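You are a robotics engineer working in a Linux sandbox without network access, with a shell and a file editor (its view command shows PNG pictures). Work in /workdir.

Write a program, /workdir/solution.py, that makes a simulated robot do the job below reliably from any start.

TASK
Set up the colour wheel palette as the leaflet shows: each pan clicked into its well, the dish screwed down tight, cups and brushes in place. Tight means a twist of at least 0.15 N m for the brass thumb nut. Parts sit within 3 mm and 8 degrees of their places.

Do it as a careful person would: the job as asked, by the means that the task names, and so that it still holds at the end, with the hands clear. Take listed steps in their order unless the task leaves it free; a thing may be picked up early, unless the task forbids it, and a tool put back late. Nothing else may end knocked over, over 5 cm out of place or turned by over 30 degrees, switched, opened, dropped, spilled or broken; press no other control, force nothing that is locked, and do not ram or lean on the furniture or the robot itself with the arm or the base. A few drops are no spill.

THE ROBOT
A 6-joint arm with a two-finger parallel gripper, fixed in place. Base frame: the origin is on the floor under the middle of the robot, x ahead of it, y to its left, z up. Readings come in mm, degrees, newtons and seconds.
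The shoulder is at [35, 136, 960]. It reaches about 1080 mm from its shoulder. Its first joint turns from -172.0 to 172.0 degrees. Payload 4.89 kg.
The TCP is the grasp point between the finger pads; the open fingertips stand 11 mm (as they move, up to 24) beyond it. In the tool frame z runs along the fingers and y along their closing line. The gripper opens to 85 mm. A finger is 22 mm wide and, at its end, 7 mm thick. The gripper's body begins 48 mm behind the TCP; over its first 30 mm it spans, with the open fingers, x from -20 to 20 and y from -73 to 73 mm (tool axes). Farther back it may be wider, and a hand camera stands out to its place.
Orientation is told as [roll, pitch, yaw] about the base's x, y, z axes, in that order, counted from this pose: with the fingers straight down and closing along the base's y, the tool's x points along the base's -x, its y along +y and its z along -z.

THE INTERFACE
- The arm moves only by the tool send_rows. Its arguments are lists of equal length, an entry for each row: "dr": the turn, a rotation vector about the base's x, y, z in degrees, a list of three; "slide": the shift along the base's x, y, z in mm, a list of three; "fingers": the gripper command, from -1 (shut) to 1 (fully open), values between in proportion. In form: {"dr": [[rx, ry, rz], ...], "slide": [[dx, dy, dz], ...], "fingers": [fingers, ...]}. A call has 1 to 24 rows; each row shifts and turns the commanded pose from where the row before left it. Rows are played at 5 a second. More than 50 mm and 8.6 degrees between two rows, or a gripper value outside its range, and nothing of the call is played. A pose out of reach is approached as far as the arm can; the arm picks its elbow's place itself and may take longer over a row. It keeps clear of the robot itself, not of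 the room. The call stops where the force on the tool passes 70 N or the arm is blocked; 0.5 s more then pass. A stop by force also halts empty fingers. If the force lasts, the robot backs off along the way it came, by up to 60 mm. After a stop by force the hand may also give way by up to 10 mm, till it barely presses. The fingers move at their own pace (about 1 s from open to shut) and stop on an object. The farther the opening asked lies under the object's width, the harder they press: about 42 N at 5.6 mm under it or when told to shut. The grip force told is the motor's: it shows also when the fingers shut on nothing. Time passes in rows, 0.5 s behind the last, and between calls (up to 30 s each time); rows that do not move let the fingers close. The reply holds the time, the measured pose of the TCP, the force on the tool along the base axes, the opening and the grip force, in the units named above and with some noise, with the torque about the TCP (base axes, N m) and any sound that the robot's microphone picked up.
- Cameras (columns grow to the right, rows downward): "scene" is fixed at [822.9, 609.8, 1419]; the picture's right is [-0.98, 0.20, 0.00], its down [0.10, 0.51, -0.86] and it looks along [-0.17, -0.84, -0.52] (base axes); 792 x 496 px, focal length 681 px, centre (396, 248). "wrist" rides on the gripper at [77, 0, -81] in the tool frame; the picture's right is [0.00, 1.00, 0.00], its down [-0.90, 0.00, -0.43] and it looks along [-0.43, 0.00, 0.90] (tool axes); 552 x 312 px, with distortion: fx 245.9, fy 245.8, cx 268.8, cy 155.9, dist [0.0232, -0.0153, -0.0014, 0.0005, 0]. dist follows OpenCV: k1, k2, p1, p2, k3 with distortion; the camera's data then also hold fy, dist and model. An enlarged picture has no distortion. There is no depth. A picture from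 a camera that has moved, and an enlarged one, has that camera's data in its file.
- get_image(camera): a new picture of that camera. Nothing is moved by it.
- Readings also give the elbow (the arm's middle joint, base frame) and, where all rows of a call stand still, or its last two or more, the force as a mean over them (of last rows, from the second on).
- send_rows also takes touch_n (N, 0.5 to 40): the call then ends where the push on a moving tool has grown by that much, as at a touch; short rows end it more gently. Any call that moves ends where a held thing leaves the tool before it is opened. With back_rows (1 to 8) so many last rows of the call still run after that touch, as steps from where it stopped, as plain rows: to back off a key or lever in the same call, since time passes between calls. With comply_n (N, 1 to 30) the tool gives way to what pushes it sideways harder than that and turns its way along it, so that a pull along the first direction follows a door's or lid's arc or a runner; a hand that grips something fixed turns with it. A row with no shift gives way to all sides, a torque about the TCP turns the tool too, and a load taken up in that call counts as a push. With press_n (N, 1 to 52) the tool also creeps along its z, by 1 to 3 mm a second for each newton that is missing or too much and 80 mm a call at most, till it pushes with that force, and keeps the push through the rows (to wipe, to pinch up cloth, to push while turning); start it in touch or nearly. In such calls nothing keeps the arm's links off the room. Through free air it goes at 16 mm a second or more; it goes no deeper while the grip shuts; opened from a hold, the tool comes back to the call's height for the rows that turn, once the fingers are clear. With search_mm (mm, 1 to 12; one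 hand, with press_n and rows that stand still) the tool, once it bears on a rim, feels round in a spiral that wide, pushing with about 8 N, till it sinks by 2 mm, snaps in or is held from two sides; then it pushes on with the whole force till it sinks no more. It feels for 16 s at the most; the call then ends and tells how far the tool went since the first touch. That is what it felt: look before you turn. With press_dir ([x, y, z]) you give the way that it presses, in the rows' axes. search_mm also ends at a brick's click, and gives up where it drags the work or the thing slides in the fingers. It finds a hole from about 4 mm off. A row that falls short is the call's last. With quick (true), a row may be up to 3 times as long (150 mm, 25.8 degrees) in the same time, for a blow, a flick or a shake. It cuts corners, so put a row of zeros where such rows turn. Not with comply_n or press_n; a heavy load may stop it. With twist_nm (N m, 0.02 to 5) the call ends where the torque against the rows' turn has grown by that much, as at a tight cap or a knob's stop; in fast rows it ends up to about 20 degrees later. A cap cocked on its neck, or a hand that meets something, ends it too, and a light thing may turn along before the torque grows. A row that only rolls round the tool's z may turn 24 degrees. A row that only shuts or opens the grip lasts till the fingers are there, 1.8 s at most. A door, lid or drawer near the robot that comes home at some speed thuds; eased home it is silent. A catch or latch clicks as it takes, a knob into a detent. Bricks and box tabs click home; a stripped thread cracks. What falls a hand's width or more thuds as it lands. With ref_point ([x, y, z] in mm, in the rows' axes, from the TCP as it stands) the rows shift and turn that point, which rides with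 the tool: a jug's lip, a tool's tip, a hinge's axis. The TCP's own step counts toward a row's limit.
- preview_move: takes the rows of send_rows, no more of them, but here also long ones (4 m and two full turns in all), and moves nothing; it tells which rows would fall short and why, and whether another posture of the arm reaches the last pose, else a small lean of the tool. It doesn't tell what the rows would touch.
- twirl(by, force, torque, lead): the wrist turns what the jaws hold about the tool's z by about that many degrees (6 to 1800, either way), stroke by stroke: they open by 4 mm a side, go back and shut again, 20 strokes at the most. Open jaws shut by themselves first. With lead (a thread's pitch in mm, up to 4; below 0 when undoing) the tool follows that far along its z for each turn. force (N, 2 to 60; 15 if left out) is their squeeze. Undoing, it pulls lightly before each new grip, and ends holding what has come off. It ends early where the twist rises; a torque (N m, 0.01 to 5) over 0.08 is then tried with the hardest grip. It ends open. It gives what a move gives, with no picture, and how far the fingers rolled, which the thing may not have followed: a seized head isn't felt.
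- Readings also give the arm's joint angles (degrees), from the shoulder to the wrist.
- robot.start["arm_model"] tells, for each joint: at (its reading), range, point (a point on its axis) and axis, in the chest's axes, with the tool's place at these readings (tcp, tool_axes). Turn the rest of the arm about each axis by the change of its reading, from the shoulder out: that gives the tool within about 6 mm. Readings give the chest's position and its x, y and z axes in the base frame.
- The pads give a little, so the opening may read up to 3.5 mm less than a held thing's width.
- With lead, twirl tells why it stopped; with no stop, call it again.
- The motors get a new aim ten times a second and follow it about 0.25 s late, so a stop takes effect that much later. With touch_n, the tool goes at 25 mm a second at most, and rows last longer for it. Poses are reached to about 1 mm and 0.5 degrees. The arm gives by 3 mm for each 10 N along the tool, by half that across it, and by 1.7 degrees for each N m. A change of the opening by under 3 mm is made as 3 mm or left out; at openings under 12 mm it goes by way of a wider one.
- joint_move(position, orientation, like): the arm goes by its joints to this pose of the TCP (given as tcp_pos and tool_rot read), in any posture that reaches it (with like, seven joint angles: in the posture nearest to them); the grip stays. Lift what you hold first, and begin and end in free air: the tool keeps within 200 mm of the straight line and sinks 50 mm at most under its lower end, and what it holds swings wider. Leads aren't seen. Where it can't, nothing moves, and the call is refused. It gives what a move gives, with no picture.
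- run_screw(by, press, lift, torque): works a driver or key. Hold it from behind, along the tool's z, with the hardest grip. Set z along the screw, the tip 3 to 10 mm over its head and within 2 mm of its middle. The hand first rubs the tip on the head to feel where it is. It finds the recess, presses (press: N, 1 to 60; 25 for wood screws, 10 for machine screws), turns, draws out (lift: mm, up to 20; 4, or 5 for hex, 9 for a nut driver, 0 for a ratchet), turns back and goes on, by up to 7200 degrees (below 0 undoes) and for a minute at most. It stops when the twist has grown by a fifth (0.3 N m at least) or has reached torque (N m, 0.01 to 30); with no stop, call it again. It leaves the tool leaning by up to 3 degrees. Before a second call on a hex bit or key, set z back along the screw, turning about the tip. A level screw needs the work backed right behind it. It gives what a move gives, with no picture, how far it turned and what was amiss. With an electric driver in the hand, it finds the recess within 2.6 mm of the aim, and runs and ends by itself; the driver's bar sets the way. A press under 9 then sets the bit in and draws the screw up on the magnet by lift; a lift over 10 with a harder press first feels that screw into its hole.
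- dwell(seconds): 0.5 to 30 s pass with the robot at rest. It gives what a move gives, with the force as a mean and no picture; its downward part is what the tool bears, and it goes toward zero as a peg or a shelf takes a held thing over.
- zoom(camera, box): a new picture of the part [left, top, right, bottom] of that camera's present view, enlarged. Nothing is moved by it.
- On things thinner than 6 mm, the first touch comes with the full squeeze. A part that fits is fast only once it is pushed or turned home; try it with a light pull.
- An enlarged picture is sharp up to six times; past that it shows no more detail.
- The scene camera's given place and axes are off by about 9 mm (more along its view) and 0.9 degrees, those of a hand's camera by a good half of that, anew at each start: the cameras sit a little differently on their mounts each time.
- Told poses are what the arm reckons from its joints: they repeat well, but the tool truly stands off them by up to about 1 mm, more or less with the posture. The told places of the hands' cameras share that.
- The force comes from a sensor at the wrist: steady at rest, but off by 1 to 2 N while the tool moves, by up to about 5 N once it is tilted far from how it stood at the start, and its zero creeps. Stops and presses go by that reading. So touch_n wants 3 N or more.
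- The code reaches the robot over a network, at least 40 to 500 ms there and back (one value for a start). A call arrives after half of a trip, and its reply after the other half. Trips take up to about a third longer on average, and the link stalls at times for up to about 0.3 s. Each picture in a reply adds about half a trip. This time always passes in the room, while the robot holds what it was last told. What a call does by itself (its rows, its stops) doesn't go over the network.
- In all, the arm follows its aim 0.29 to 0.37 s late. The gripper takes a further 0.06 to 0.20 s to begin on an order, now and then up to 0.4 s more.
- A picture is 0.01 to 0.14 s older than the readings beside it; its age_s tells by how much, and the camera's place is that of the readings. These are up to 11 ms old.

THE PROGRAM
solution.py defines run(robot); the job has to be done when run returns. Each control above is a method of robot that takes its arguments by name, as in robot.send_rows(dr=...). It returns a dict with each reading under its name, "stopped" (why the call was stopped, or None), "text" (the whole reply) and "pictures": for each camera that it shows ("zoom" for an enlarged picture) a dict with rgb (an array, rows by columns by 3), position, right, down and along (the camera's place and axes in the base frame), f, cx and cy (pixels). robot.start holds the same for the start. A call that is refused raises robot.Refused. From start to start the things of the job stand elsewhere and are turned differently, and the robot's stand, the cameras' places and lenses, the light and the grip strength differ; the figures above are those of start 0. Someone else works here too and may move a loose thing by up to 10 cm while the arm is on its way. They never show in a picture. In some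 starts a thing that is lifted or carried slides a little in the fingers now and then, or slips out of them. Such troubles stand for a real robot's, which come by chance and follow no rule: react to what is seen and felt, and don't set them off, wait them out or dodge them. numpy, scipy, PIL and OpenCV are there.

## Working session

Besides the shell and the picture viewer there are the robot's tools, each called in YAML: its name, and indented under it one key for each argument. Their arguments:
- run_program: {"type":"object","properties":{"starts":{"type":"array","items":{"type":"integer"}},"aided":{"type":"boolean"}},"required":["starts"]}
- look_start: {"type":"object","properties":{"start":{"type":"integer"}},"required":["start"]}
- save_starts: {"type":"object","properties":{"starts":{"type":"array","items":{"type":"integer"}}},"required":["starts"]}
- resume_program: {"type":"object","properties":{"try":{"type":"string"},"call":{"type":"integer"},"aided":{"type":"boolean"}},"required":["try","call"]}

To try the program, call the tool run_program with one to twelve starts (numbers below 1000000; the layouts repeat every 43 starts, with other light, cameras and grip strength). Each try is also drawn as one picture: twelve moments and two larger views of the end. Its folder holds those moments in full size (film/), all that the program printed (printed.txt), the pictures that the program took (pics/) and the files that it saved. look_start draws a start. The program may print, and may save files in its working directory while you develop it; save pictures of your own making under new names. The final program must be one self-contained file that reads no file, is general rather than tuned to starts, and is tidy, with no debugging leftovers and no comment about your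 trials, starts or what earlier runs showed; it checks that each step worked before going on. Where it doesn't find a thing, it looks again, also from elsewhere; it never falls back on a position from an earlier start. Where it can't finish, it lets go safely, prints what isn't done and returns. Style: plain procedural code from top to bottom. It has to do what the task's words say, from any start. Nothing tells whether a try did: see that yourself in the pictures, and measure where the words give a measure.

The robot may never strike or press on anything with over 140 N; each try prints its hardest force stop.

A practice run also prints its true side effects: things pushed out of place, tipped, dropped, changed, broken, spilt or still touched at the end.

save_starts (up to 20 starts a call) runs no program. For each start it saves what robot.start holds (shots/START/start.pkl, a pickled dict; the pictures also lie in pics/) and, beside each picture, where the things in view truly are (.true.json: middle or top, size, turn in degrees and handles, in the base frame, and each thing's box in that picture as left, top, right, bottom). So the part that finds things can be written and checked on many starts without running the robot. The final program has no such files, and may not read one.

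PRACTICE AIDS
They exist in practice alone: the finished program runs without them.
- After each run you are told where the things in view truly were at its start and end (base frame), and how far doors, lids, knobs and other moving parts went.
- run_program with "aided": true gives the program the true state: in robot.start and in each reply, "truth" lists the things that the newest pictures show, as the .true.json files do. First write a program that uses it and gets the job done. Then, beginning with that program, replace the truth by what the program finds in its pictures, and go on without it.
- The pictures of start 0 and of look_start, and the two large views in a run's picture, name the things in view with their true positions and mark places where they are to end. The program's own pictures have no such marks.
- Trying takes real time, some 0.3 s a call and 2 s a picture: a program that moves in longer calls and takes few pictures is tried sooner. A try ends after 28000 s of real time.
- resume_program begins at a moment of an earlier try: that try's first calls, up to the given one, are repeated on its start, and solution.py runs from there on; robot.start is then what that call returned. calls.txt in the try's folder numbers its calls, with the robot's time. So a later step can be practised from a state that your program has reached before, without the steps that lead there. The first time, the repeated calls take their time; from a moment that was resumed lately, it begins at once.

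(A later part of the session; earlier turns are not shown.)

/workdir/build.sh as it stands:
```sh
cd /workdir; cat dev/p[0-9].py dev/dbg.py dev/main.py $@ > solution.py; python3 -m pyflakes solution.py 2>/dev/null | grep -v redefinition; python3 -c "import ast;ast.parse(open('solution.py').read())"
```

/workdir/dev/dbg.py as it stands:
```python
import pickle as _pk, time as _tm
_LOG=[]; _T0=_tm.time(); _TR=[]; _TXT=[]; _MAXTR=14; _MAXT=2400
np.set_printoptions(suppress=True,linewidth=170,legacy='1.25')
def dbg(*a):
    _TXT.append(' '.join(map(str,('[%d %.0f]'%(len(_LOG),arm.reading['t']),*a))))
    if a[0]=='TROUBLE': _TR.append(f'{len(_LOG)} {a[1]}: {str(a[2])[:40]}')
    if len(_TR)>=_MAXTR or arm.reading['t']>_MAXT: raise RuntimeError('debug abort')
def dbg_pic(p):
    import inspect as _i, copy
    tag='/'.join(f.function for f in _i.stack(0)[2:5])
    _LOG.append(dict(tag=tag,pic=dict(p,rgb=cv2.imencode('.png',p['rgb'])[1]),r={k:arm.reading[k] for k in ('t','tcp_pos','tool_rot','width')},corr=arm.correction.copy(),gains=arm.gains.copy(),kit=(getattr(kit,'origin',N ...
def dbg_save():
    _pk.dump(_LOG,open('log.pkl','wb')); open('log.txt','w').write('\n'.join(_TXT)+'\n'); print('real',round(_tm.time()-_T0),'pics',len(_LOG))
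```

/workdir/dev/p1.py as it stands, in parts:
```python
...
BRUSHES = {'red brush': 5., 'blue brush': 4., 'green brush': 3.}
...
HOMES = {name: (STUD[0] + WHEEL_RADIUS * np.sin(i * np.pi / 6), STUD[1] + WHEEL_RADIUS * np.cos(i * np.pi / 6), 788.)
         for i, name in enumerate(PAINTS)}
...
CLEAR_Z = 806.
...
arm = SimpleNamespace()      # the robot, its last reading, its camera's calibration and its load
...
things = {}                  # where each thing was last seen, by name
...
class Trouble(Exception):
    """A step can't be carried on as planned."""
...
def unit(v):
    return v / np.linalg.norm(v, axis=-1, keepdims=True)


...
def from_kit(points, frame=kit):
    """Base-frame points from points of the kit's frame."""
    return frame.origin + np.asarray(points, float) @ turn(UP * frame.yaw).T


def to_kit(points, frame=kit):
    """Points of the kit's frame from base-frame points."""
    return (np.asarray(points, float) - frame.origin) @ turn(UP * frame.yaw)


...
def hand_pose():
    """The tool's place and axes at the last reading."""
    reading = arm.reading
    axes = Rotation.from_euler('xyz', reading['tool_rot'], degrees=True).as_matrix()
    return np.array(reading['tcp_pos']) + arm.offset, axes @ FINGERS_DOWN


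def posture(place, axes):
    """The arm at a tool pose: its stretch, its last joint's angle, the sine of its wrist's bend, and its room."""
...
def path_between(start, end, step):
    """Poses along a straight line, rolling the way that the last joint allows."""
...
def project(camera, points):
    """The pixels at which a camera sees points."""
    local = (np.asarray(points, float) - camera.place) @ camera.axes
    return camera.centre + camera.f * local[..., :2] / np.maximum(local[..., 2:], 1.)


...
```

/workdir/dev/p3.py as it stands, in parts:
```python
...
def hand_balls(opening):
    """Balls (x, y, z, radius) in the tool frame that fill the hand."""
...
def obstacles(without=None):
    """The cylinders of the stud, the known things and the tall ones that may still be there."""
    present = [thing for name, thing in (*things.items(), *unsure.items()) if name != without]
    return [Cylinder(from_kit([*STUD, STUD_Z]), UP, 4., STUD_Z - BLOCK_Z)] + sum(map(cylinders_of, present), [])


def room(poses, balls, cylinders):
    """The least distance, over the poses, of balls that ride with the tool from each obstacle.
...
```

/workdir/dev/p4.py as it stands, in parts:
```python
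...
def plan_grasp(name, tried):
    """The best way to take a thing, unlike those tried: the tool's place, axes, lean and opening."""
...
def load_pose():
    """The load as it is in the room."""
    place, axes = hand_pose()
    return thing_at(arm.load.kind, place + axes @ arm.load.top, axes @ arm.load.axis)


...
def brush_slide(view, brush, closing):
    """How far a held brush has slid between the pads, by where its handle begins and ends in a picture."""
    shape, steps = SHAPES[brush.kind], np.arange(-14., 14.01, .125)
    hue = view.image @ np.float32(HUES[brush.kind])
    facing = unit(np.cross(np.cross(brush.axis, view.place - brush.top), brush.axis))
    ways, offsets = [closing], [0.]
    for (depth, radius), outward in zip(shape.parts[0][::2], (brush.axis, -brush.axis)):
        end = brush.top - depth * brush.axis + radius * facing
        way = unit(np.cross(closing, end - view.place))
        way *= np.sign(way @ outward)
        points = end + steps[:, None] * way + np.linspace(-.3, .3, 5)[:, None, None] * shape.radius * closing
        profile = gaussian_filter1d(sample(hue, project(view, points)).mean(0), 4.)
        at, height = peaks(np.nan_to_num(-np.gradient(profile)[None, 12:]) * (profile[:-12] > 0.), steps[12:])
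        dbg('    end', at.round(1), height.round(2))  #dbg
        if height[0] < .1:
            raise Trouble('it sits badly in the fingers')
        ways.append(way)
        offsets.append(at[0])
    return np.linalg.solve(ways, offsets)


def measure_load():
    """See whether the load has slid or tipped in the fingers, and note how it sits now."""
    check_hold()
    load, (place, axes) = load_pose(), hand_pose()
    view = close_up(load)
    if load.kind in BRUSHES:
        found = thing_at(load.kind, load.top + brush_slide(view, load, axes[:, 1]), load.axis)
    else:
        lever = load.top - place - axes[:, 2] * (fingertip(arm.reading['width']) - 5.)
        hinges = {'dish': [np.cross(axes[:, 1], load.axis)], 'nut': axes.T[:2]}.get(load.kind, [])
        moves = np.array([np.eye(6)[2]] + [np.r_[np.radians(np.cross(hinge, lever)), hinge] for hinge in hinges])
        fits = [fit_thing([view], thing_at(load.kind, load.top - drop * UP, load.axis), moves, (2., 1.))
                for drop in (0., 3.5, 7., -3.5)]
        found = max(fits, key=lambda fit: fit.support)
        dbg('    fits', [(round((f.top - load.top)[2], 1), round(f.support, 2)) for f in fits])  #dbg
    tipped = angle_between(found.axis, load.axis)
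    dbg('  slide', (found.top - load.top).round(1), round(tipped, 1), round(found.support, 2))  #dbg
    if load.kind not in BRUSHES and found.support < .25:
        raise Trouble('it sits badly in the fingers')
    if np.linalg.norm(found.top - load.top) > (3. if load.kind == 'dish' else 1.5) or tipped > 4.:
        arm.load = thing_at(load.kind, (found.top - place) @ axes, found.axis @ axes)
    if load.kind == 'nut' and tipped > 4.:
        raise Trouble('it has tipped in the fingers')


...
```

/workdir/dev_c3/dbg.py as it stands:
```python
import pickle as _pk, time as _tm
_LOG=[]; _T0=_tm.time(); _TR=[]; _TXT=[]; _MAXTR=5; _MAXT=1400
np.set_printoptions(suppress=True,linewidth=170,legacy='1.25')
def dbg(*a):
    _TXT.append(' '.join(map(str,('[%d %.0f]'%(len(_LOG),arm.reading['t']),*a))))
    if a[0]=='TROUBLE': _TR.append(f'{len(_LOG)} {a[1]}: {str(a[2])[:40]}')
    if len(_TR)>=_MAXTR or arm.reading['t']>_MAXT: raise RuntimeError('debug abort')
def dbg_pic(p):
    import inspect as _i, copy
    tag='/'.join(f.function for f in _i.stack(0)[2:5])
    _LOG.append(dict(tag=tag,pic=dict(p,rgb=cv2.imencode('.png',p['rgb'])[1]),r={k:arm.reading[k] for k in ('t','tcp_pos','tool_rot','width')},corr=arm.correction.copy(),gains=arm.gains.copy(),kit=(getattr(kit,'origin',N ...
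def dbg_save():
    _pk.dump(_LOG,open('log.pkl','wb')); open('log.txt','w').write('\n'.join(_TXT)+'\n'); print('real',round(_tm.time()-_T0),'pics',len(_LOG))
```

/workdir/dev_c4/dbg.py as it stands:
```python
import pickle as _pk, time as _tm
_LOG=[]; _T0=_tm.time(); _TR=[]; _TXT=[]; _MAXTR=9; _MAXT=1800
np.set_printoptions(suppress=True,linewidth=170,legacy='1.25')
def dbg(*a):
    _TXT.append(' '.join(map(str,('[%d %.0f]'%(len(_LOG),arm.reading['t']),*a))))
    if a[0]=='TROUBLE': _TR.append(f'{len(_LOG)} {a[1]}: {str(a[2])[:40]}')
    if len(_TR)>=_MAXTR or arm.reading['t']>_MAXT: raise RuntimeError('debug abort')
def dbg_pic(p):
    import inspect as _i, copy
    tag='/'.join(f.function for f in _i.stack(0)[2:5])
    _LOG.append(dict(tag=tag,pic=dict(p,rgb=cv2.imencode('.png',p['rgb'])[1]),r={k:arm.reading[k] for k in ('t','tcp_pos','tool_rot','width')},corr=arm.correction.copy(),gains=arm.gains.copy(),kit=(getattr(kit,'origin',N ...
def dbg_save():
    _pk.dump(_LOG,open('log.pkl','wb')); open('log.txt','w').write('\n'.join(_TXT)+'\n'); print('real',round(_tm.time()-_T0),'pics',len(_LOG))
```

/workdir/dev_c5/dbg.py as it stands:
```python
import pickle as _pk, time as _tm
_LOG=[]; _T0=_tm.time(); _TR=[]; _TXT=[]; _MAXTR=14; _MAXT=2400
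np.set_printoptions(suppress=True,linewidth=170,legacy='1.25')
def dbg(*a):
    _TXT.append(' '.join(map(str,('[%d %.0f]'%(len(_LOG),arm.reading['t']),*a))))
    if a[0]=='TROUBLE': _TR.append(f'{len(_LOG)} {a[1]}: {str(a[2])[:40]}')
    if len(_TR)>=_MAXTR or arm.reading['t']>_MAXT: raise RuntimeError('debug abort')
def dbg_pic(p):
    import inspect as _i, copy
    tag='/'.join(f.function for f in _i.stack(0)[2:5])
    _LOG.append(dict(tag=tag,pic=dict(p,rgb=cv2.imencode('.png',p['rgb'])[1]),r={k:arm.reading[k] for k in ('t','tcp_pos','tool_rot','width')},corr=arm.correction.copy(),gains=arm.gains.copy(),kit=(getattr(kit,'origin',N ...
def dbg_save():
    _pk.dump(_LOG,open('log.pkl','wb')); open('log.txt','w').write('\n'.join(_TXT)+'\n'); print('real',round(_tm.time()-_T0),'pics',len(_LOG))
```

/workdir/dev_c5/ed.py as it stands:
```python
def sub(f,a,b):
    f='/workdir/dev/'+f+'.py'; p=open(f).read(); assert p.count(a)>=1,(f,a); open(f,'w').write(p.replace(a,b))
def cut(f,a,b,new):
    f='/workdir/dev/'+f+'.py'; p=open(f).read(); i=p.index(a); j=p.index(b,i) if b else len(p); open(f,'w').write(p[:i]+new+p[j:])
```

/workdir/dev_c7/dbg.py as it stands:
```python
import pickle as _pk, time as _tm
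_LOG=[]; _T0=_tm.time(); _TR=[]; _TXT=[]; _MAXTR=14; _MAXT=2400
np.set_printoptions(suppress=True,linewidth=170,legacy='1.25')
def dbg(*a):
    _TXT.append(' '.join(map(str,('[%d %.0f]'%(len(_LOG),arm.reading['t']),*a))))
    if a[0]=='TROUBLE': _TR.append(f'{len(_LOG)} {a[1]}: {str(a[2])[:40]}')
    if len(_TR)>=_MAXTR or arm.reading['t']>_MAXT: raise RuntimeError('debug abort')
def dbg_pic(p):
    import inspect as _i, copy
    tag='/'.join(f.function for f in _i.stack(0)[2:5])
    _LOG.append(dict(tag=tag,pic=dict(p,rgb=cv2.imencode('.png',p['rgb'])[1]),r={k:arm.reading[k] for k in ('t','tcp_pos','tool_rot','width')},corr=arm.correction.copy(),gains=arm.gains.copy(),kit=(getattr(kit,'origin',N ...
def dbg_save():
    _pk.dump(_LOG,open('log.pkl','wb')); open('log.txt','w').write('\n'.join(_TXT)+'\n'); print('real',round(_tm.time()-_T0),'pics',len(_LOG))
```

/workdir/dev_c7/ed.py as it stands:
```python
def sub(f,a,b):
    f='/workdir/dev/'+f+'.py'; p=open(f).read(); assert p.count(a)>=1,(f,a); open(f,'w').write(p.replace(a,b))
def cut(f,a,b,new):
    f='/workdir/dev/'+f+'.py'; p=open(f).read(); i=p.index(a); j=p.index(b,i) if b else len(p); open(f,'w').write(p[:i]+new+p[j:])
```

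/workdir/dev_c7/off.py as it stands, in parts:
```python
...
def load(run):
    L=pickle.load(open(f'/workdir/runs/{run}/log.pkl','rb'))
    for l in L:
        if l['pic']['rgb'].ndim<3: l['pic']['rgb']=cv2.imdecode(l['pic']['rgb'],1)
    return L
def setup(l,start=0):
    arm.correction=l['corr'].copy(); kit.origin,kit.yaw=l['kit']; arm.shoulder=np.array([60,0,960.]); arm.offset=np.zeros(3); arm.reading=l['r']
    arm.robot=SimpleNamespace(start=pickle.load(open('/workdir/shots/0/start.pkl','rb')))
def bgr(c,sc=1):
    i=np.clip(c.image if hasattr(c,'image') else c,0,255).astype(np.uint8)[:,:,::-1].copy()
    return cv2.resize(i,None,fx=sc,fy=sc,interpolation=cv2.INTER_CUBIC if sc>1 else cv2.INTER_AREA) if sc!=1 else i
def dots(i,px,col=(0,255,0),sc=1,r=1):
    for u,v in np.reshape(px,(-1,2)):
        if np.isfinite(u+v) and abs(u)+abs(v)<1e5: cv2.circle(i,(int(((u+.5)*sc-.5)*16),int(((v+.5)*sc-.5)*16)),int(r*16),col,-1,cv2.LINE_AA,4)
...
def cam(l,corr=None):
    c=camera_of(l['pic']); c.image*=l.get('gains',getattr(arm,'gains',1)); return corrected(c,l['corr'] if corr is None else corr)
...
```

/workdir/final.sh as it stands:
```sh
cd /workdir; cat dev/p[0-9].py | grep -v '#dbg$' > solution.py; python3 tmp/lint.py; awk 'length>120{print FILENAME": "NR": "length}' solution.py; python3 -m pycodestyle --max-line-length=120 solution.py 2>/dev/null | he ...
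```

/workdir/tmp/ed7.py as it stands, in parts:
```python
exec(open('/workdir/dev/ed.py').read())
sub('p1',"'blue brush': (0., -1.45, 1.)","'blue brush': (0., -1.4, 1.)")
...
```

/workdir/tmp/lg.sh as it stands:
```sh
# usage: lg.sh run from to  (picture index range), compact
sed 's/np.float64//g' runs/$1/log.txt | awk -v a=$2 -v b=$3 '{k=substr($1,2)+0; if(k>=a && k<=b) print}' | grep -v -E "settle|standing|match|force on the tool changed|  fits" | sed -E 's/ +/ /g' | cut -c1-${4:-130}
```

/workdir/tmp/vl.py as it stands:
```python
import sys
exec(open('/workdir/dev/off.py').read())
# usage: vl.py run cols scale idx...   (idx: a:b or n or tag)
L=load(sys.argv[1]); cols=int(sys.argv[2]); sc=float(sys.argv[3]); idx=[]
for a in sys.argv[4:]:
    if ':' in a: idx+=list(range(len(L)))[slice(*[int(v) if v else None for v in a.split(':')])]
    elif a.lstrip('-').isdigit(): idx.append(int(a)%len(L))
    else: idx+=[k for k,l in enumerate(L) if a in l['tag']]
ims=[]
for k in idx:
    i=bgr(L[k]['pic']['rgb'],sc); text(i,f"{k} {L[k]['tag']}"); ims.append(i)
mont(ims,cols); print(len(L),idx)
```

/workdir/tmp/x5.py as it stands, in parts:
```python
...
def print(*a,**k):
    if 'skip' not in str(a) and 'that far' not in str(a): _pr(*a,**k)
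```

```bash
cd /workdir && cat > tmp/h9.py <<'E'
exec(open('/workdir/dev/off.py').read())
L=load('033_start34'); l=L[2]; setup(l); arm.shoulder=l['shoulder']; vars(station).update(l['station']); arm.load=None; things.update(l['things']); arm.reading=l['r']
n='blue brush'; things[n].top=from_kit([96.2,68.1,875]); things[n].axis=unit(np.r_[(things[n].top-from_kit(HOMES[n]))[:2],100])
p,a,lean,o=plan_grasp(n,[]); goal=(p-30*a[:,2],a); now=hand_pose(); print(to_kit(now[0]),to_kit(goal[0]))
balls=hand_balls(arm.reading['width']); cyl=obstacles()
def raised(pose, lift):
    place, axes = pose; lowest = (balls[:, :3] @ axes[2] - balls[:, 3]).min()
    return np.r_[place[:2], max(place[2], CLEAR_Z + lift - lowest)], axes
for lift in range(70,200,14):
    poses=path_between(raised(now,lift),raised(goal,lift),15.)
    ps=[posture(*q) for q in poses]; r=room(poses,balls,cyl)
    print(lift,round(poses[-1][0][2]),'links',round(min(q.room for q in ps)),round(max(q.stretch for q in ps)),'room',r.min().round(1),r.argmin())
E
python3 tmp/h9.py
```

```text
[ 32.614  -3.24  922.6  ] [ 97.019  67.392 912.244]
70 912 links 61 594 room -8.7 28
84 915 links 59 595 room -8.6 27
98 929 links 45 600 room -5.6 27
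112 943 links 32 605 room -4.2 27
126 957 links 19 610 room 2.7 27
140 971 links 7 616 room 14.7 8
154 985 links -5 622 room 2.7 8
168 999 links -16 628 room -8.3 8
182 1013 links -26 634 room -17.6 8
196 1027 links -32 641 room -23.9 8
```

```bash
cd /workdir && sh build.sh && cat tmp/chk.py | head -20
```

```text
# usage: python3 tmp/chk.py run...  (events of a run's log)
import sys,re
for run in sys.argv[1:]:
    print('==',run)
    for l in open(f'/workdir/runs/{run}/log.txt'):
        l=re.sub(r' +',' ',l.replace('np.float64','')).strip()
        m=re.search(r'slide \[ ?(\S+) (\S+) (\S+) ?\]',l)
        if any(k in l for k in ('TROUBLE','not there','aside','straight','held thing','thud','travel room','untwirl')) or m and max(abs(float(v)) for v in m.groups())>2.5 or re.search(r'inspect .*brush.* 8\d\d',l): print(l[:120])
```

run_program:
  starts: [74,75,76,77,78,79,44,50,55,66]
  aided: false

```text
start 74: the program ran to its end; ended at 953 s after 587 calls; force stops 0; side effects: none; picture: runs/034_start74/film.png
truly, at the start (base frame, mm): palette block middle [645.0, 140.0, 774.0], turned -90.0 degrees; mixing dish middle [799.0, -228.0, 759.0], turned 133.0 degrees; water cup middle [577.0, -45.0, 771.0], turned -162.0 degrees; water cup middle [730.0, -46.0, 771.0], turned 83.0 degrees; short red brush middle [610.0, -194.0, 767.0], turned -90.0 degrees; short blue brush middle [607.0, -118.0, 766.0], turned -90.0 degrees; short green brush middle [604.0, -156.0, 764.0], turned -90.0 degrees; round yellow pan middle [506.0, 417.0, 754.0], turned 88.0 degrees; round orange pan middle [508.0, 509.0, 754.0], turned -73.0 degrees; round red pan middle [812.0, 416.0, 754.0], turned -4.0 degrees; round pink pan middle [735.0, 470.0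, 757.0], turned 44.0 degrees; round purple pan middle [782.0, 12.0, 757.0], turned 57.0 degrees; round blue pan middle [590.0, 358.0, 757.0], turned -179.0 degrees; round teal pan middle [696.0, 347.0, 757.0], turned -105.0 degrees; round green pan middle [683.0, 481.0, 757.0], turned 103.0 degrees; round beige pan middle [604.0, 430.0, 757.0], turned 112.0 degrees
truly, at the end (base frame, mm): palette block middle [645.0, 136.0, 774.0], turned -90.0 degrees; mixing dish middle [645.0, 175.0, 787.0], turned 123.0 degrees; water cup middle [641.0, 36.0, 793.0], turned -162.0 degrees; water cup middle [579.0, 35.0, 793.0], turned 83.0 degrees; short red brush middle [716.0, 67.0, 854.0], turned -102.0 degrees; short blue brush middle [715.0, 42.0, 851.0], turned -11.0 degrees; short green brush middle [716.0, 15.0, 848.0], turned 10.0 degrees; round yellow pan middle [721.0, 176.0, 780.0], turned 82.0 degrees; round orange pan middle [711.0, 138.0, 780.0], turned -20.0 degrees; round red pan middle [684.0, 110.0, 780.0], turned 68.0 degrees; round pink pan middle [646.0, 100.0, 780.0], turned 44.0 degrees; round purple pan middle [608.0, 110.0, 780.0], turned 3.0 degrees; round blue pan middle [580.0, 137.0, 780.0], turned -179.0 degrees; round teal pan middle [569.0, 175.0, 780.0], turned -135.0 degrees; round green pan middle [579.0, 213.0, 780.0], turned 73.0 degrees; round beige pan middle [607.0, 241.0, 780.0], turned 83.0 degrees
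real 984 pics 246
SUMMARY done 19

start 75: the program ran to its end; ended at 1429 s after 681 calls; force stops 0; side effects: none; picture: runs/034_start75/film.png
truly, at the start (base frame, mm): palette block middle [767.0, -287.0, 774.0], turned -135.0 degrees; mixing dish middle [630.0, -634.0, 759.0], turned -65.0 degrees; water cup middle [565.0, -363.0, 771.0], turned -58.0 degrees; water cup middle [663.0, -477.0, 771.0], turned -59.0 degrees; short red brush middle [506.0, -498.0, 767.0], turned -135.0 degrees; short blue brush middle [557.0, -442.0, 766.0], turned -135.0 degrees; short green brush middle [528.0, -466.0, 764.0], turned -135.0 degrees; round yellow pan middle [802.0, -54.0, 754.0], turned -159.0 degrees; round orange pan middle [739.0, 6.0, 748.0], turned 131.0 degrees; round red pan middle [1108.0, -145.0, 757.0], turned -168.0 degrees; round pink pan middle [1053.0, -226.0, 757.0], turned 171.0 degrees; round purple pan middle [924.0, -172.0, 757.0], turned 132.0 degrees; round blue pan middle [998.0, 0.0, 757.0], turned -134.0 degrees; round teal pan middle [927.0, -315.0, 757.0], turned -127.0 degrees; round green pan middle [969.0, -149.0, 757.0], turned 109.0 degrees; round beige pan middle [946.0, 45.0, 757.0], turned 30.0 degrees
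truly, at the end (base frame, mm): palette block middle [761.0, -287.0, 774.0], turned -135.0 degrees; mixing dish middle [790.0, -258.0, 787.0], turned -74.0 degrees; water cup middle [644.0, -311.0, 793.0], turned -52.0 degrees; water cup middle [688.0, -354.0, 793.0], turned -59.0 degrees; short red brush middle [763.0, -384.0, 854.0], turned -154.0 degrees; short blue brush middle [744.0, -403.0, 851.0], turned -45.0 degrees; short green brush middle [726.0, -422.0, 848.0], turned -44.0 degrees; round yellow pan middle [843.0, -312.0, 780.0], turned -160.0 degrees; round orange pan middle [809.0, -332.0, 780.0], turned -179.0 degrees; round red pan middle [770.0, -332.0, 780.0], turned -152.0 degrees; round pink pan middle [736.0, -312.0, 780.0], turned 156.0 degrees; round purple pan middle [716.0, -278.0, 780.0], turned 72.0 degrees; round blue pan middle [716.0, -239.0, 780.0], turned -105.0 degrees; round teal pan middle [735.0, -205.0, 780.0], turned -177.0 degrees; round green pan middle [769.0, -185.0, 780.0], turned 105.0 degrees; round beige pan middle [809.0, -185.0, 780.0], turned 10.0 degrees
real 1246 pics 272
SUMMARY done 19

start 76: the program ran to its end; ended at 931 s after 602 calls; force stops 0; side effects: none; picture: runs/034_start76/film.png
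truly, at the start (base frame, mm): palette block middle [661.0, -322.0, 774.0], turned -135.0 degrees; mixing dish middle [538.0, -582.0, 759.0], turned 43.0 degrees; water cup middle [470.0, -407.0, 771.0], turned -135.0 degrees; water cup middle [527.0, -463.0, 771.0], turned -135.0 degrees; short red brush middle [400.0, -533.0, 767.0], turned -135.0 degrees; short blue brush middle [451.0, -477.0, 766.0], turned -135.0 degrees; short green brush middle [422.0, -502.0, 764.0], turned -135.0 degrees; round yellow pan middle [686.0, -38.0, 748.0], turned 44.0 degrees; round orange pan middle [659.0, -102.0, 748.0], turned 41.0 degrees; round red pan middle [905.0, -33.0, 755.0], turned 144.0 degrees; round pink pan middle [958.0, -250.0, 757.0], turned -58.0 degrees; round purple pan middle [849.0, -354.0, 757.0], turned -39.0 degrees; round blue pan middle [786.0, -58.0, 757.0], turned -59.0 degrees; round teal pan middle [783.0, -174.0, 757.0], turned -135.0 degrees; round green pan middle [921.0, -107.0, 757.0], turned 5.0 degrees; round beige pan middle [799.0, 14.0, 754.0], turned -18.0 degrees
truly, at the end (base frame, mm): palette block middle [660.0, -323.0, 774.0], turned -135.0 degrees; mixing dish middle [689.0, -295.0, 787.0], turned 42.0 degrees; water cup middle [543.0, -346.0, 793.0], turned -135.0 degrees; water cup middle [587.0, -390.0, 793.0], turned -135.0 degrees; short red brush middle [661.0, -420.0, 854.0], turned -156.0 degrees; short blue brush middle [643.0, -439.0, 851.0], turned -46.0 degrees; short green brush middle [624.0, -457.0, 848.0], turned -45.0 degrees; round yellow pan middle [742.0, -348.0, 780.0], turned 44.0 degrees; round orange pan middle [708.0, -368.0, 780.0], turned 90.0 degrees; round red pan middle [669.0, -368.0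, 780.0], turned 125.0 degrees; round pink pan middle [634.0, -348.0, 780.0], turned -47.0 degrees; round purple pan middle [615.0, -314.0, 780.0], turned -89.0 degrees; round blue pan middle [615.0, -275.0, 780.0], turned -69.0 degrees; round teal pan middle [635.0, -241.0, 780.0], turned -165.0 degrees; round green pan middle [669.0, -221.0, 780.0], turned -25.0 degrees; round beige pan middle [708.0, -221.0, 780.0], turned -1.0 degrees
real 951 pics 251
SUMMARY done 19 64 yellow pan: it has moved

start 77: the program ran to its end; ended at 1111 s after 613 calls; force stops 0; side effects: none; picture: runs/034_start77/film.png
truly, at the start (base frame, mm): palette block middle [645.0, 290.0, 774.0], turned -90.0 degrees; mixing dish middle [798.0, -71.0, 759.0], turned 98.0 degrees; water cup middle [570.0, 95.0, 771.0], turned -90.0 degrees; water cup middle [788.0, 147.0, 771.0], turned -96.0 degrees; short red brush middle [610.0, -44.0, 767.0], turned -90.0 degrees; short blue brush middle [606.0, 32.0, 766.0], turned -90.0 degrees; short green brush middle [603.0, -6.0, 764.0], turned -90.0 degrees; round yellow pan middle [555.0, 541.0, 757.0], turned 95.0 degrees; round orange pan middle [641.0, 530.0, 757.0], turned -107.0 degrees; round red pan middle [751.0, 633.0, 757.0], turned 70.0 degrees; round pink pan middle [812.0, 599.0, 754.0], turned -52.0 degrees; round purple pan middle [794.0, 421.0, 757.0], turned 149.0 degrees; round blue pan middle [506.0, 263.0, 754.0], turned 167.0 degrees; round teal pan middle [662.0, 467.0, 757.0], turned -163.0 degrees; round green pan middle [608.0, 598.0, 757.0], turned 104.0 degrees; round beige pan middle [519.0, 594.0, 757.0], turned 15.0 degrees
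truly, at the end (base frame, mm): palette block middle [644.0, 287.0, 774.0], turned -90.0 degrees; mixing dish middle [645.0, 327.0, 787.0], turned 108.0 degrees; water cup middle [640.0, 188.0, 793.0], turned -90.0 degrees; water cup middle [578.0, 187.0, 793.0], turned -76.0 degrees; short red brush middle [714.0, 220.0, 854.0], turned -111.0 degrees; short blue brush middle [714.0, 193.0, 851.0], turned -2.0 degrees; short green brush middle [715.0, 167.0, 848.0], turned 1.0 degrees; round yellow pan middle [720.0, 327.0, 780.0], turned 95.0 degrees; round orange pan middle [710.0, 289.0, 780.0], turned -57.0 degrees; round red pan middle [682.0, 261.0, 780.0], turned 139.0 degrees; round pink pan middle [644.0, 251.0, 780.0], turned -54.0 degrees; round purple pan middle [606.0, 261.0, 780.0], turned 149.0 degrees; round blue pan middle [578.0, 289.0, 780.0], turned 167.0 degrees; round teal pan middle [568.0, 327.0, 780.0], turned -163.0 degrees; round green pan middle [578.0, 365.0, 780.0], turned 85.0 degrees; round beige pan middle [606.0, 393.0, 780.0], turned -35.0 degrees
real 1050 pics 243
SUMMARY done 19

start 78: the program ran to its end; ended at 1052 s after 578 calls; force stops 0; side effects: none; picture: runs/034_start78/film.png
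truly, at the start (base frame, mm): palette block middle [661.0, -393.0, 774.0], turned -135.0 degrees; mixing dish middle [565.0, -698.0, 759.0], turned 134.0 degrees; water cup middle [470.0, -477.0, 771.0], turned -135.0 degrees; water cup middle [527.0, -534.0, 771.0], turned -135.0 degrees; short red brush middle [400.0, -604.0, 767.0], turned -135.0 degrees; short blue brush middle [451.0, -548.0, 766.0], turned -135.0 degrees; short green brush middle [422.0, -572.0, 764.0], turned -135.0 degrees; round yellow pan middle [705.0, -97.0, 748.0], turned 4.0 degrees; round orange pan middle [836.0, -82.0, 757.0], turned 94.0 degrees; round red pan middle [1009.0, -227.0, 757.0], turned 74.0 degrees; round pink pan middle [952.0, -315.0, 757.0], turned 113.0 degrees; round purple pan middle [871.0, -333.0, 757.0], turned -135.0 degrees; round blue pan middle [571.0, -234.0, 748.0], turned 19.0 degrees; round teal pan middle [836.0, -428.0, 757.0], turned 2.0 degrees; round green pan middle [915.0, -201.0, 757.0], turned -135.0 degrees; round beige pan middle [852.0, -180.0, 757.0], turned -65.0 degrees
truly, at the end (base frame, mm): palette block middle [661.0, -392.0, 774.0], turned -135.0 degrees; mixing dish middle [688.0, -363.0, 787.0], turned 123.0 degrees; water cup middle [543.0, -416.0, 793.0], turned -135.0 degrees; water cup middle [588.0, -459.0, 793.0], turned -135.0 degrees; short red brush middle [662.0, -489.0, 854.0], turned -155.0 degrees; short blue brush middle [644.0, -508.0, 851.0], turned -41.0 degrees; short green brush middle [626.0, -526.0, 848.0], turned -44.0 degrees; round yellow pan middle [743.0, -417.0, 780.0], turned 4.0 degrees; round orange pan middle [709.0, -437.0, 780.0], turned 144.0 degrees; round red pan middle [669.0, -437.0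, 780.0], turned 84.0 degrees; round pink pan middle [635.0, -417.0, 780.0], turned 133.0 degrees; round purple pan middle [616.0, -383.0, 780.0], turned 166.0 degrees; round blue pan middle [615.0, -344.0, 780.0], turned 19.0 degrees; round teal pan middle [635.0, -310.0, 780.0], turned -28.0 degrees; round green pan middle [669.0, -290.0, 780.0], turned -176.0 degrees; round beige pan middle [708.0, -290.0, 780.0], turned -85.0 degrees
real 1014 pics 233
SUMMARY done 19

start 79: the program ran to its end; ended at 989 s after 619 calls; force stops 0; side effects: none; picture: runs/034_start79/film.png
truly, at the start (base frame, mm): palette block middle [732.0, -322.0, 774.0], turned -135.0 degrees; mixing dish middle [572.0, -650.0, 759.0], turned 87.0 degrees; water cup middle [536.0, -398.0, 771.0], turned -53.0 degrees; water cup middle [569.0, -462.0, 771.0], turned -32.0 degrees; short red brush middle [470.0, -533.0, 767.0], turned -135.0 degrees; short blue brush middle [522.0, -477.0, 766.0], turned -135.0 degrees; short green brush middle [493.0, -502.0, 764.0], turned -135.0 degrees; round yellow pan middle [960.0, -40.0, 757.0], turned -59.0 degrees; round orange pan middle [697.0, 43.0, 748.0], turned 79.0 degrees; round red pan middle [1026.0, -267.0, 754.0], turned 88.0 degrees; round pink pan middle [1087.0, -170.0, 757.0], turned -166.0 degrees; round purple pan middle [942.0, -262.0, 757.0], turned -135.0 degrees; round blue pan middle [737.0, -123.0, 755.0], turned 147.0 degrees; round teal pan middle [923.0, -346.0, 757.0], turned -9.0 degrees; round green pan middle [955.0, -131.0, 757.0], turned 38.0 degrees; round beige pan middle [848.0, 34.0, 748.0], turned -137.0 degrees
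truly, at the end (base frame, mm): palette block middle [732.0, -322.0, 774.0], turned -135.0 degrees; mixing dish middle [760.0, -294.0, 787.0], turned 97.0 degrees; water cup middle [614.0, -345.0, 793.0], turned -33.0 degrees; water cup middle [658.0, -390.0, 793.0], turned -32.0 degrees; short red brush middle [734.0, -420.0, 854.0], turned -154.0 degrees; short blue brush middle [715.0, -438.0, 851.0], turned -55.0 degrees; short green brush middle [697.0, -457.0, 848.0], turned -46.0 degrees; round yellow pan middle [814.0, -347.0, 780.0], turned -59.0 degrees; round orange pan middle [780.0, -367.0, 780.0], turned 59.0 degrees; round red pan middle [741.0, -367.0, 780.0], turned 167.0 degrees; round pink pan middle [707.0, -347.0, 780.0], turned 178.0 degrees; round purple pan middle [687.0, -313.0, 780.0], turned -150.0 degrees; round blue pan middle [687.0, -274.0, 780.0], turned 125.0 degrees; round teal pan middle [707.0, -240.0, 780.0], turned 5.0 degrees; round green pan middle [741.0, -220.0, 780.0], turned 43.0 degrees; round beige pan middle [780.0, -220.0, 780.0], turned -168.0 degrees
real 996 pics 246
SUMMARY done 19

start 44: the program ran to its end; ended at 1124 s after 644 calls; force stops 0; side effects: none; picture: runs/034_start44/film.png
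truly, at the start (base frame, mm): palette block middle [661.0, -393.0, 774.0], turned -135.0 degrees; mixing dish middle [471.0, -740.0, 757.0], turned -63.0 degrees; water cup middle [470.0, -477.0, 771.0], turned -135.0 degrees; water cup middle [570.0, -603.0, 771.0], turned 57.0 degrees; short red brush middle [400.0, -604.0, 767.0], turned -135.0 degrees; short blue brush middle [451.0, -548.0, 766.0], turned -135.0 degrees; short green brush middle [422.0, -572.0, 764.0], turned -135.0 degrees; round yellow pan middle [802.0, -150.0, 757.0], turned 22.0 degrees; round orange pan middle [900.0, -121.0, 757.0], turned -98.0 degrees; round red pan middle [950.0, -268.0, 757.0], turned 30.0 degrees; round pink pan middle [1021.0, -220.0, 755.0], turned 129.0 degrees; round purple pan middle [880.0, -398.0, 757.0], turned 52.0 degrees; round blue pan middle [871.0, -245.0, 757.0], turned -135.0 degrees; round teal pan middle [771.0, -477.0, 757.0], turned -154.0 degrees; round green pan middle [940.0, -176.0, 757.0], turned -156.0 degrees; round beige pan middle [619.0, -99.0, 748.0], turned 62.0 degrees
truly, at the end (base frame, mm): palette block middle [658.0, -390.0, 774.0], turned -134.0 degrees; mixing dish middle [686.0, -362.0, 787.0], turned -70.0 degrees; water cup middle [584.0, -460.0, 793.0], turned -135.0 degrees; water cup middle [541.0, -416.0, 793.0], turned 57.0 degrees; short red brush middle [661.0, -488.0, 854.0], turned -157.0 degrees; short blue brush middle [642.0, -506.0, 851.0], turned -28.0 degrees; short green brush middle [624.0, -525.0, 848.0], turned -45.0 degrees; round yellow pan middle [740.0, -415.0, 780.0], turned 22.0 degrees; round orange pan middle [706.0, -435.0, 780.0], turned -116.0 degrees; round red pan middle [667.0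, -435.0, 780.0], turned 36.0 degrees; round pink pan middle [632.0, -416.0, 780.0], turned 118.0 degrees; round purple pan middle [612.0, -382.0, 780.0], turned 48.0 degrees; round blue pan middle [612.0, -343.0, 780.0], turned -155.0 degrees; round teal pan middle [631.0, -309.0, 780.0], turned 177.0 degrees; round green pan middle [665.0, -289.0, 780.0], turned 175.0 degrees; round beige pan middle [704.0, -288.0, 780.0], turned 33.0 degrees
real 1108 pics 269
SUMMARY done 19 219 blue brush: it sits badly in the fingers

start 50: the program ran to its end; ended at 1075 s after 698 calls; force stops 0; side effects: none; picture: runs/034_start50/film.png
truly, at the start (base frame, mm): palette block middle [595.0, 240.0, 774.0], turned -90.0 degrees; mixing dish middle [762.0, -127.0, 758.0], turned -67.0 degrees; water cup middle [520.0, 45.0, 771.0], turned -90.0 degrees; water cup middle [647.0, 51.0, 771.0], turned 135.0 degrees; short red brush middle [560.0, -94.0, 767.0], turned -90.0 degrees; short blue brush middle [557.0, -18.0, 766.0], turned -90.0 degrees; short green brush middle [554.0, -56.0, 764.0], turned -90.0 degrees; round yellow pan middle [364.0, 254.0, 748.0], turned 145.0 degrees; round orange pan middle [443.0, 276.0, 748.0], turned -89.0 degrees; round red pan middle [660.0, 567.0, 757.0], turned 24.0 degrees; round pink pan middle [653.0, 480.0, 757.0], turned 40.0 degrees; round purple pan middle [747.0, 422.0, 757.0], turned 129.0 degrees; round blue pan middle [582.0, 508.0, 757.0], turned -74.0 degrees; round teal pan middle [737.0, 234.0, 757.0], turned -22.0 degrees; round green pan middle [414.0, 390.0, 748.0], turned 125.0 degrees; round beige pan middle [455.0, 564.0, 754.0], turned -62.0 degrees
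truly, at the end (base frame, mm): palette block middle [594.0, 241.0, 774.0], turned -90.0 degrees; mixing dish middle [595.0, 280.0, 787.0], turned -57.0 degrees; water cup middle [528.0, 140.0, 793.0], turned -90.0 degrees; water cup middle [591.0, 141.0, 793.0], turned 134.0 degrees; short red brush middle [664.0, 173.0, 854.0], turned -98.0 degrees; short blue brush middle [664.0, 147.0, 851.0], turned -10.0 degrees; short green brush middle [664.0, 121.0, 848.0], turned -1.0 degrees; round yellow pan middle [670.0, 281.0, 780.0], turned 145.0 degrees; round orange pan middle [660.0, 243.0, 780.0], turned -39.0 degrees; round red pan middle [632.0, 215.0, 780.0], turned 44.0 degrees; round pink pan middle [594.0, 205.0, 780.0], turned 10.0 degrees; round purple pan middle [556.0, 215.0, 780.0], turned 132.0 degrees; round blue pan middle [528.0, 243.0, 780.0], turned -101.0 degrees; round teal pan middle [518.0, 281.0, 780.0], turned -21.0 degrees; round green pan middle [528.0, 319.0, 780.0], turned 125.0 degrees; round beige pan middle [556.0, 347.0, 780.0], turned -9.0 degrees
real 1067 pics 301
SUMMARY done 19 84 purple pan: lost; 107 blue pan: lost; 176 nut: lost; 218 red brush: lost; 240 red brush: the hand has no room to put it down

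start 55: the program ran to its end; ended at 1353 s after 651 calls; force stops 0; side effects: none; picture: runs/034_start55/film.png
truly, at the start (base frame, mm): palette block middle [732.0, -251.0, 774.0], turned -135.0 degrees; mixing dish middle [640.0, -514.0, 759.0], turned -42.0 degrees; water cup middle [541.0, -336.0, 771.0], turned -135.0 degrees; water cup middle [598.0, -392.0, 771.0], turned -135.0 degrees; short red brush middle [471.0, -462.0, 767.0], turned -135.0 degrees; short blue brush middle [522.0, -406.0, 766.0], turned -135.0 degrees; short green brush middle [493.0, -431.0, 764.0], turned -135.0 degrees; round yellow pan middle [690.0, -21.0, 748.0], turned 86.0 degrees; round orange pan middle [741.0, 14.0, 748.0], turned -151.0 degrees; round red pan middle [1071.0, -98.0, 757.0], turned -11.0 degrees; round pink pan middle [1002.0, -173.0, 757.0], turned -131.0 degrees; round purple pan middle [974.0, -219.0, 757.0], turned -42.0 degrees; round blue pan middle [1014.0, -20.0, 757.0], turned 118.0 degrees; round teal pan middle [854.0, -103.0, 757.0], turned -135.0 degrees; round green pan middle [924.0, 70.0, 757.0], turned -68.0 degrees; round beige pan middle [974.0, 14.0, 757.0], turned 99.0 degrees
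truly, at the end (base frame, mm): palette block middle [730.0, -251.0, 774.0], turned -135.0 degrees; mixing dish middle [759.0, -222.0, 787.0], turned -50.0 degrees; water cup middle [613.0, -274.0, 793.0], turned -135.0 degrees; water cup middle [657.0, -318.0, 793.0], turned -135.0 degrees; short red brush middle [731.0, -348.0, 854.0], turned -155.0 degrees; short blue brush middle [712.0, -366.0, 851.0], turned -63.0 degrees; short green brush middle [694.0, -385.0, 848.0], turned -37.0 degrees; round yellow pan middle [812.0, -276.0, 780.0], turned 86.0 degrees; round orange pan middle [778.0, -296.0, 780.0], turned -100.0 degrees; round red pan middle [739.0, -296.0, 780.0], turned 51.0 degrees; round pink pan middle [705.0, -276.0, 780.0], turned -146.0 degrees; round purple pan middle [685.0, -242.0, 780.0], turned -30.0 degrees; round blue pan middle [685.0, -202.0, 780.0], turned 106.0 degrees; round teal pan middle [705.0, -168.0, 780.0], turned -165.0 degrees; round green pan middle [739.0, -149.0, 780.0], turned -98.0 degrees; round beige pan middle [778.0, -149.0, 780.0], turned 64.0 degrees
real 1190 pics 263
SUMMARY done 19 76 red pan: it has moved; 107 purple pan: lost

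start 66: the program ran to its end; ended at 1067 s after 603 calls; force stops 0; side effects: none; picture: runs/034_start66/film.png
truly, at the start (base frame, mm): palette block middle [595.0, 290.0, 774.0], turned -90.0 degrees; mixing dish middle [757.0, -21.0, 759.0], turned 142.0 degrees; water cup middle [520.0, 95.0, 771.0], turned -90.0 degrees; water cup middle [602.0, 80.0, 771.0], turned 9.0 degrees; short red brush middle [559.0, -44.0, 767.0], turned -90.0 degrees; short blue brush middle [556.0, 32.0, 766.0], turned -90.0 degrees; short green brush middle [553.0, -6.0, 764.0], turned -90.0 degrees; round yellow pan middle [418.0, 287.0, 748.0], turned 8.0 degrees; round orange pan middle [457.0, 419.0, 754.0], turned -99.0 degrees; round red pan middle [765.0, 653.0, 754.0], turned 31.0 degrees; round pink pan middle [742.0, 596.0, 757.0], turned -116.0 degrees; round purple pan middle [701.0, 481.0, 757.0], turned -90.0 degrees; round blue pan middle [641.0, 601.0, 757.0], turned 179.0 degrees; round teal pan middle [751.0, 419.0, 757.0], turned 156.0 degrees; round green pan middle [455.0, 548.0, 754.0], turned 83.0 degrees; round beige pan middle [553.0, 651.0, 757.0], turned -169.0 degrees
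truly, at the end (base frame, mm): palette block middle [595.0, 289.0, 774.0], turned -90.0 degrees; mixing dish middle [594.0, 329.0, 787.0], turned 144.0 degrees; water cup middle [529.0, 189.0, 793.0], turned -90.0 degrees; water cup middle [591.0, 189.0, 793.0], turned 9.0 degrees; short red brush middle [665.0, 221.0, 854.0], turned -109.0 degrees; short blue brush middle [665.0, 196.0, 851.0], turned 6.0 degrees; short green brush middle [665.0, 169.0, 848.0], turned -12.0 degrees; round yellow pan middle [670.0, 329.0, 780.0], turned 8.0 degrees; round orange pan middle [660.0, 291.0, 780.0], turned -50.0 degrees; round red pan middle [633.0, 264.0, 780.0], turned 88.0 degrees; round pink pan middle [595.0, 253.0, 780.0], turned -122.0 degrees; round purple pan middle [557.0, 263.0, 780.0], turned -90.0 degrees; round blue pan middle [529.0, 291.0, 780.0], turned 159.0 degrees; round teal pan middle [518.0, 329.0, 780.0], turned 156.0 degrees; round green pan middle [529.0, 367.0, 780.0], turned 41.0 degrees; round beige pan middle [556.0, 395.0, 780.0], turned 120.0 degrees
real 1012 pics 242
SUMMARY done 19
```

```bash
cd /workdir && sh tmp/lg.sh 034_start44 217 226 110 | head -24; echo; sh tmp/lg.sh 034_start50 217 246 110 | head -40; python3 tmp/vl.py 034_start44 3 .6 218 >/dev/null; cp tmp/a.png tmp/b.png; python3 tmp/vl.py 034_start50 3 .6 237:240 >/dev/null; python3 -c "
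import cv2,numpy as np
a=cv2.imread('/workdir/tmp/a.png');b=cv2.imread('/workdir/tmp/b.png')[:,:331];cv2.imwrite('/workdir/tmp/a.png',np.hstack([b,a]))"
```

```text
[217 938] two [0.9, 0.9]
[217 938] inspect blue brush [257.7 -12. 765.3] tilt 90 sup 0.9
[217 938] pick blue brush lean 60 tilt 30 at [257. -35. 779.] open 24.0 depth 23
[218 943] still [ 0.3 -0.3 -0. ] 0.88
[218 949] weight 0.2
[219 957] end [0.7] [2.29]
[219 957] end [-12.1] [0.]
[219 957] TROUBLE blue brush it sits badly in the fingers
[219 957] aside blue brush [257. -34. 780.] tilt 30
[222 977] two [0.87, 0.88]
[222 977] inspect blue brush [257.4 -10.9 764.7] tilt 90 sup 0.88

[217 798] two [0.78, 0.75]
[217 798] inspect red brush [333. -12.7 766.4] tilt 90 sup 0.78
[217 798] pick red brush lean 60 tilt 30 at [333. -36. 780.] open 24.0 depth 23
[218 803] still [ 0.6 -0.3 -0. ] 0.73
[218 808] weight 1.0
[218 812] STOP stopped in row 7: the held thing left the tool; the commanded pose is [589.6, 1.9, 864.9]
[218 812] LOST red brush 0.0
[218 812] TROUBLE red brush it is not in the fingers
[218 812] LOST red brush 0.0
[220 817] not there red brush
[230 826] note red brush [271. 17. 761.] 0.0 None
[233 846] two [0.76, 0.44]
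[233 846] inspect red brush [272.1 23.5 762.7] tilt 104 sup 0.76
[239 850] block [593.64 241.21 0. -89.93 5. 2.23 -4.47 0.11 0.5 -0.24] inl 112 114
[239 850] pick red brush lean 60 tilt 44 at [263. -52. 797.] open 24.0 depth 82
[240 856] still [ 0.6 -0.7 -0.3] 0.63
[240 861] weight 0.1
[240 862] TROUBLE red brush the hand has no room to put it down
[240 862] aside red brush [ 335. -103. 780.] tilt 30
[243 877] two [0.79, 0.79]
[243 877] inspect red brush [333.2 -21.6 766. ] tilt 90 sup 0.79
```

View /workdir/tmp/a.png

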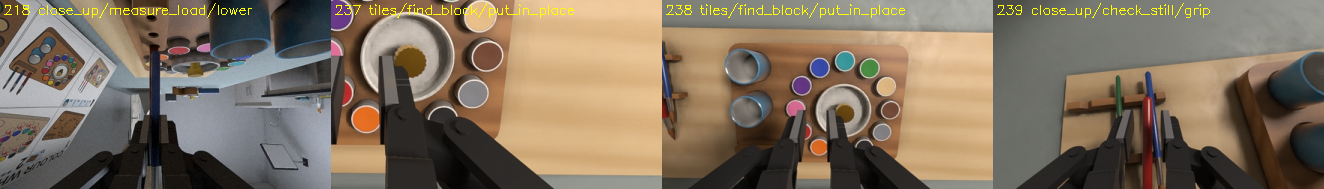

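```bash
cd /workdir && cat > tmp/h10.py <<'E'
exec(open('/workdir/dev/off.py').read())
cases=[]
for d in sorted(glob.glob('/workdir/runs/02[0158]_*/log.pkl')+glob.glob('/workdir/runs/03[14]*/log.pkl')):
    L=pickle.load(open(d,'rb'))
    cases+=[(d.split('/')[-2],k,l) for k,l in enumerate(L) if 'measure_load' in l['tag'] and l['load'] is not None and l['load'].kind in BRUSHES]
pickle.dump(cases,open('/workdir/tmp/held.pkl','wb')); print(len(cases))
E
python3 tmp/h10.py; cat > tmp/h11.py <<'E'
exec(open('/workdir/dev/off.py').read())
R=[]
def dbg(*a): R.append((float(a[1][0]),float(a[2][0])))
if len(sys.argv)>1: exec(open(sys.argv[1]).read())
out=[]
for run,k,l in pickle.load(open('/workdir/tmp/held.pkl','rb')):
    l['pic']['rgb']=cv2.imdecode(l['pic']['rgb'],1); setup(l); arm.offset=l['offset']; arm.load=l['load']; v=cam(l); R.clear()
    try: s=brush_slide(v,load_pose(),hand_pose()[1][:,1])
    except Trouble: s=None
    out.append((run,k,l['load'].kind,list(R),s))
    if run=='034_start44' and k==218:
        b=load_pose(); i=bgr(v,3); u,w=(project(v,b.top-100*b.axis)*3).astype(int); dots(i,project(v,b.top-100*b.axis),(0,255,0),3,2)
        cv2.imwrite('/workdir/tmp/a.png',cv2.convertScaleAbs(i[max(w-90,0):w+110,u-150:u+150],alpha=2))
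        print([tuple(v.image[w//3+d,u//3-1:u//3+2].mean(0).round().astype(int).tolist()) for d in range(-10,22,3)])
for n in BRUSHES:
    o=[x for x in out if x[2]==n and len(x[3])==2]
    print(n,len(o),'top h',np.sort([x[3][0][1] for x in o])[:4].round(2),'foot h',np.sort([x[3][1][1] for x in o])[:6].round(2),'foot at',np.percentile([x[3][1][0] for x in o],[0,5,25,50,75,95,100]).round(1))
E
python3 tmp/h11.py
```

```text
164
[(11, 0, 0), (19, 2, 0), (33, 8, 4), (30, 14, 13), (35, 31, 40), (29, 31, 40), (31, 32, 44), (28, 29, 40), (29, 31, 42), (30, 33, 45), (30, 34, 44)]
red brush 56 top h [2.72 4.56 5.02 5.11] foot h [2.64 5.45 6.91 8.29 8.43 8.77] foot at [-1.  -0.6 -0.1  0.3  0.6  1.   1.2]
blue brush 54 top h [0.16 1.25 1.26 1.34] foot h [0.   0.   0.23 0.26 0.28 0.29] foot at [-12.1  -2.6  -0.9  -0.    0.7   2.7   3.4]
green brush 53 top h [0.68 0.84 0.92 1.03] foot h [0.27 0.28 0.28 0.29 0.29 0.29] foot at [-1.8 -1.5 -0.6 -0.3  0.2  0.9  1.5]
```

View /workdir/tmp/a.png

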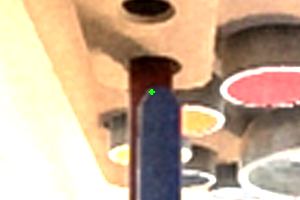

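```bash
cd /workdir && cat > tmp/ed8.py <<'E'
exec(open('/workdir/dev/ed.py').read())
cut('p4',"        if height[0] < .1:","def measure_load","""        if height[0] > .1:
            ways.append(way)
            offsets.append(at[0])
    if len(ways) == 3:
        return np.linalg.solve(ways, offsets)
    if len(ways) == 2 and abs(offsets[1]) < 2.5:
        return np.zeros(3)
    raise Trouble('it sits badly in the fingers')


""")
E
python3 tmp/ed8.py && grep -n "def brush_slide" -A26 dev/p4.py | tail -14 && sh final.sh && python3 - <<'E'
exec(open('/workdir/tmp/h11.py').read().split("for n in BRUSHES:")[0].replace("if run=='034_start44'","if 0"))
print([(o[0],o[1],o[3],o[4]) for o in out if o[4] is None or min(r[1] for r in o[3])<.1])
E
cat runs/034*/log.txt | sed 's/np.float64//g' | grep -E "travel room" | awk '{gsub(/[\[\]]/,""); print $5}' | sort -n | head -12 | tr '\n' ' '; echo; cat runs/034*/log.txt | grep -E "inspect .*brush.* 87" | awk '{print $NF}' | sort -n | head -5 | tr '\n' ' '; grep -c " straight " runs/034*/log.txt | tr '\n' ' ' | sed 's/runs.034_start//g; s/.log.txt//g'; grep -h "note . cup" runs/034*/log.txt | awk '{print $4}' | sort | uniq -c
```

```text
123-        dbg('    end', at.round(1), height.round(2))  #dbg
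124-        if height[0] > .1:
125-            ways.append(way)
126-            offsets.append(at[0])
127-    if len(ways) == 3:
128-        return np.linalg.solve(ways, offsets)
129-    if len(ways) == 2 and abs(offsets[1]) < 2.5:
130-        return np.zeros(3)
131-    raise Trouble('it sits badly in the fingers')
132-
133-
134-def measure_load():
135-    """See whether the load has slid or tipped in the fingers, and note how it sits now."""
136-    check_hold()
unused top: set()
no doc: ['unit', 'angle_between', 'bearing', 'kind_of', 'middle_of', 'as_balls']
1763 solution.py
[('020_start12', 335, [(-2.9, 0.1599999964237213), (-12.1, -0.0)], None), ('020_start12', 346, [(-12.1, -0.0), (-12.1, -0.0)], None), ('034_start44', 218, [(0.7, 2.2899999618530273), (-12.1, 0.0)], array([0., 0., 0.]))]

0.48 0.5 0.53 0.53 0.54 44:1 50:2 55:1 66:1 74:1 75:0 76:1 77:1 78:0 79:0      10 0
     10 1
```

```bash
cd /workdir && cp -r dev dev_c7b && sh build.sh
```

```text
(no output)
```

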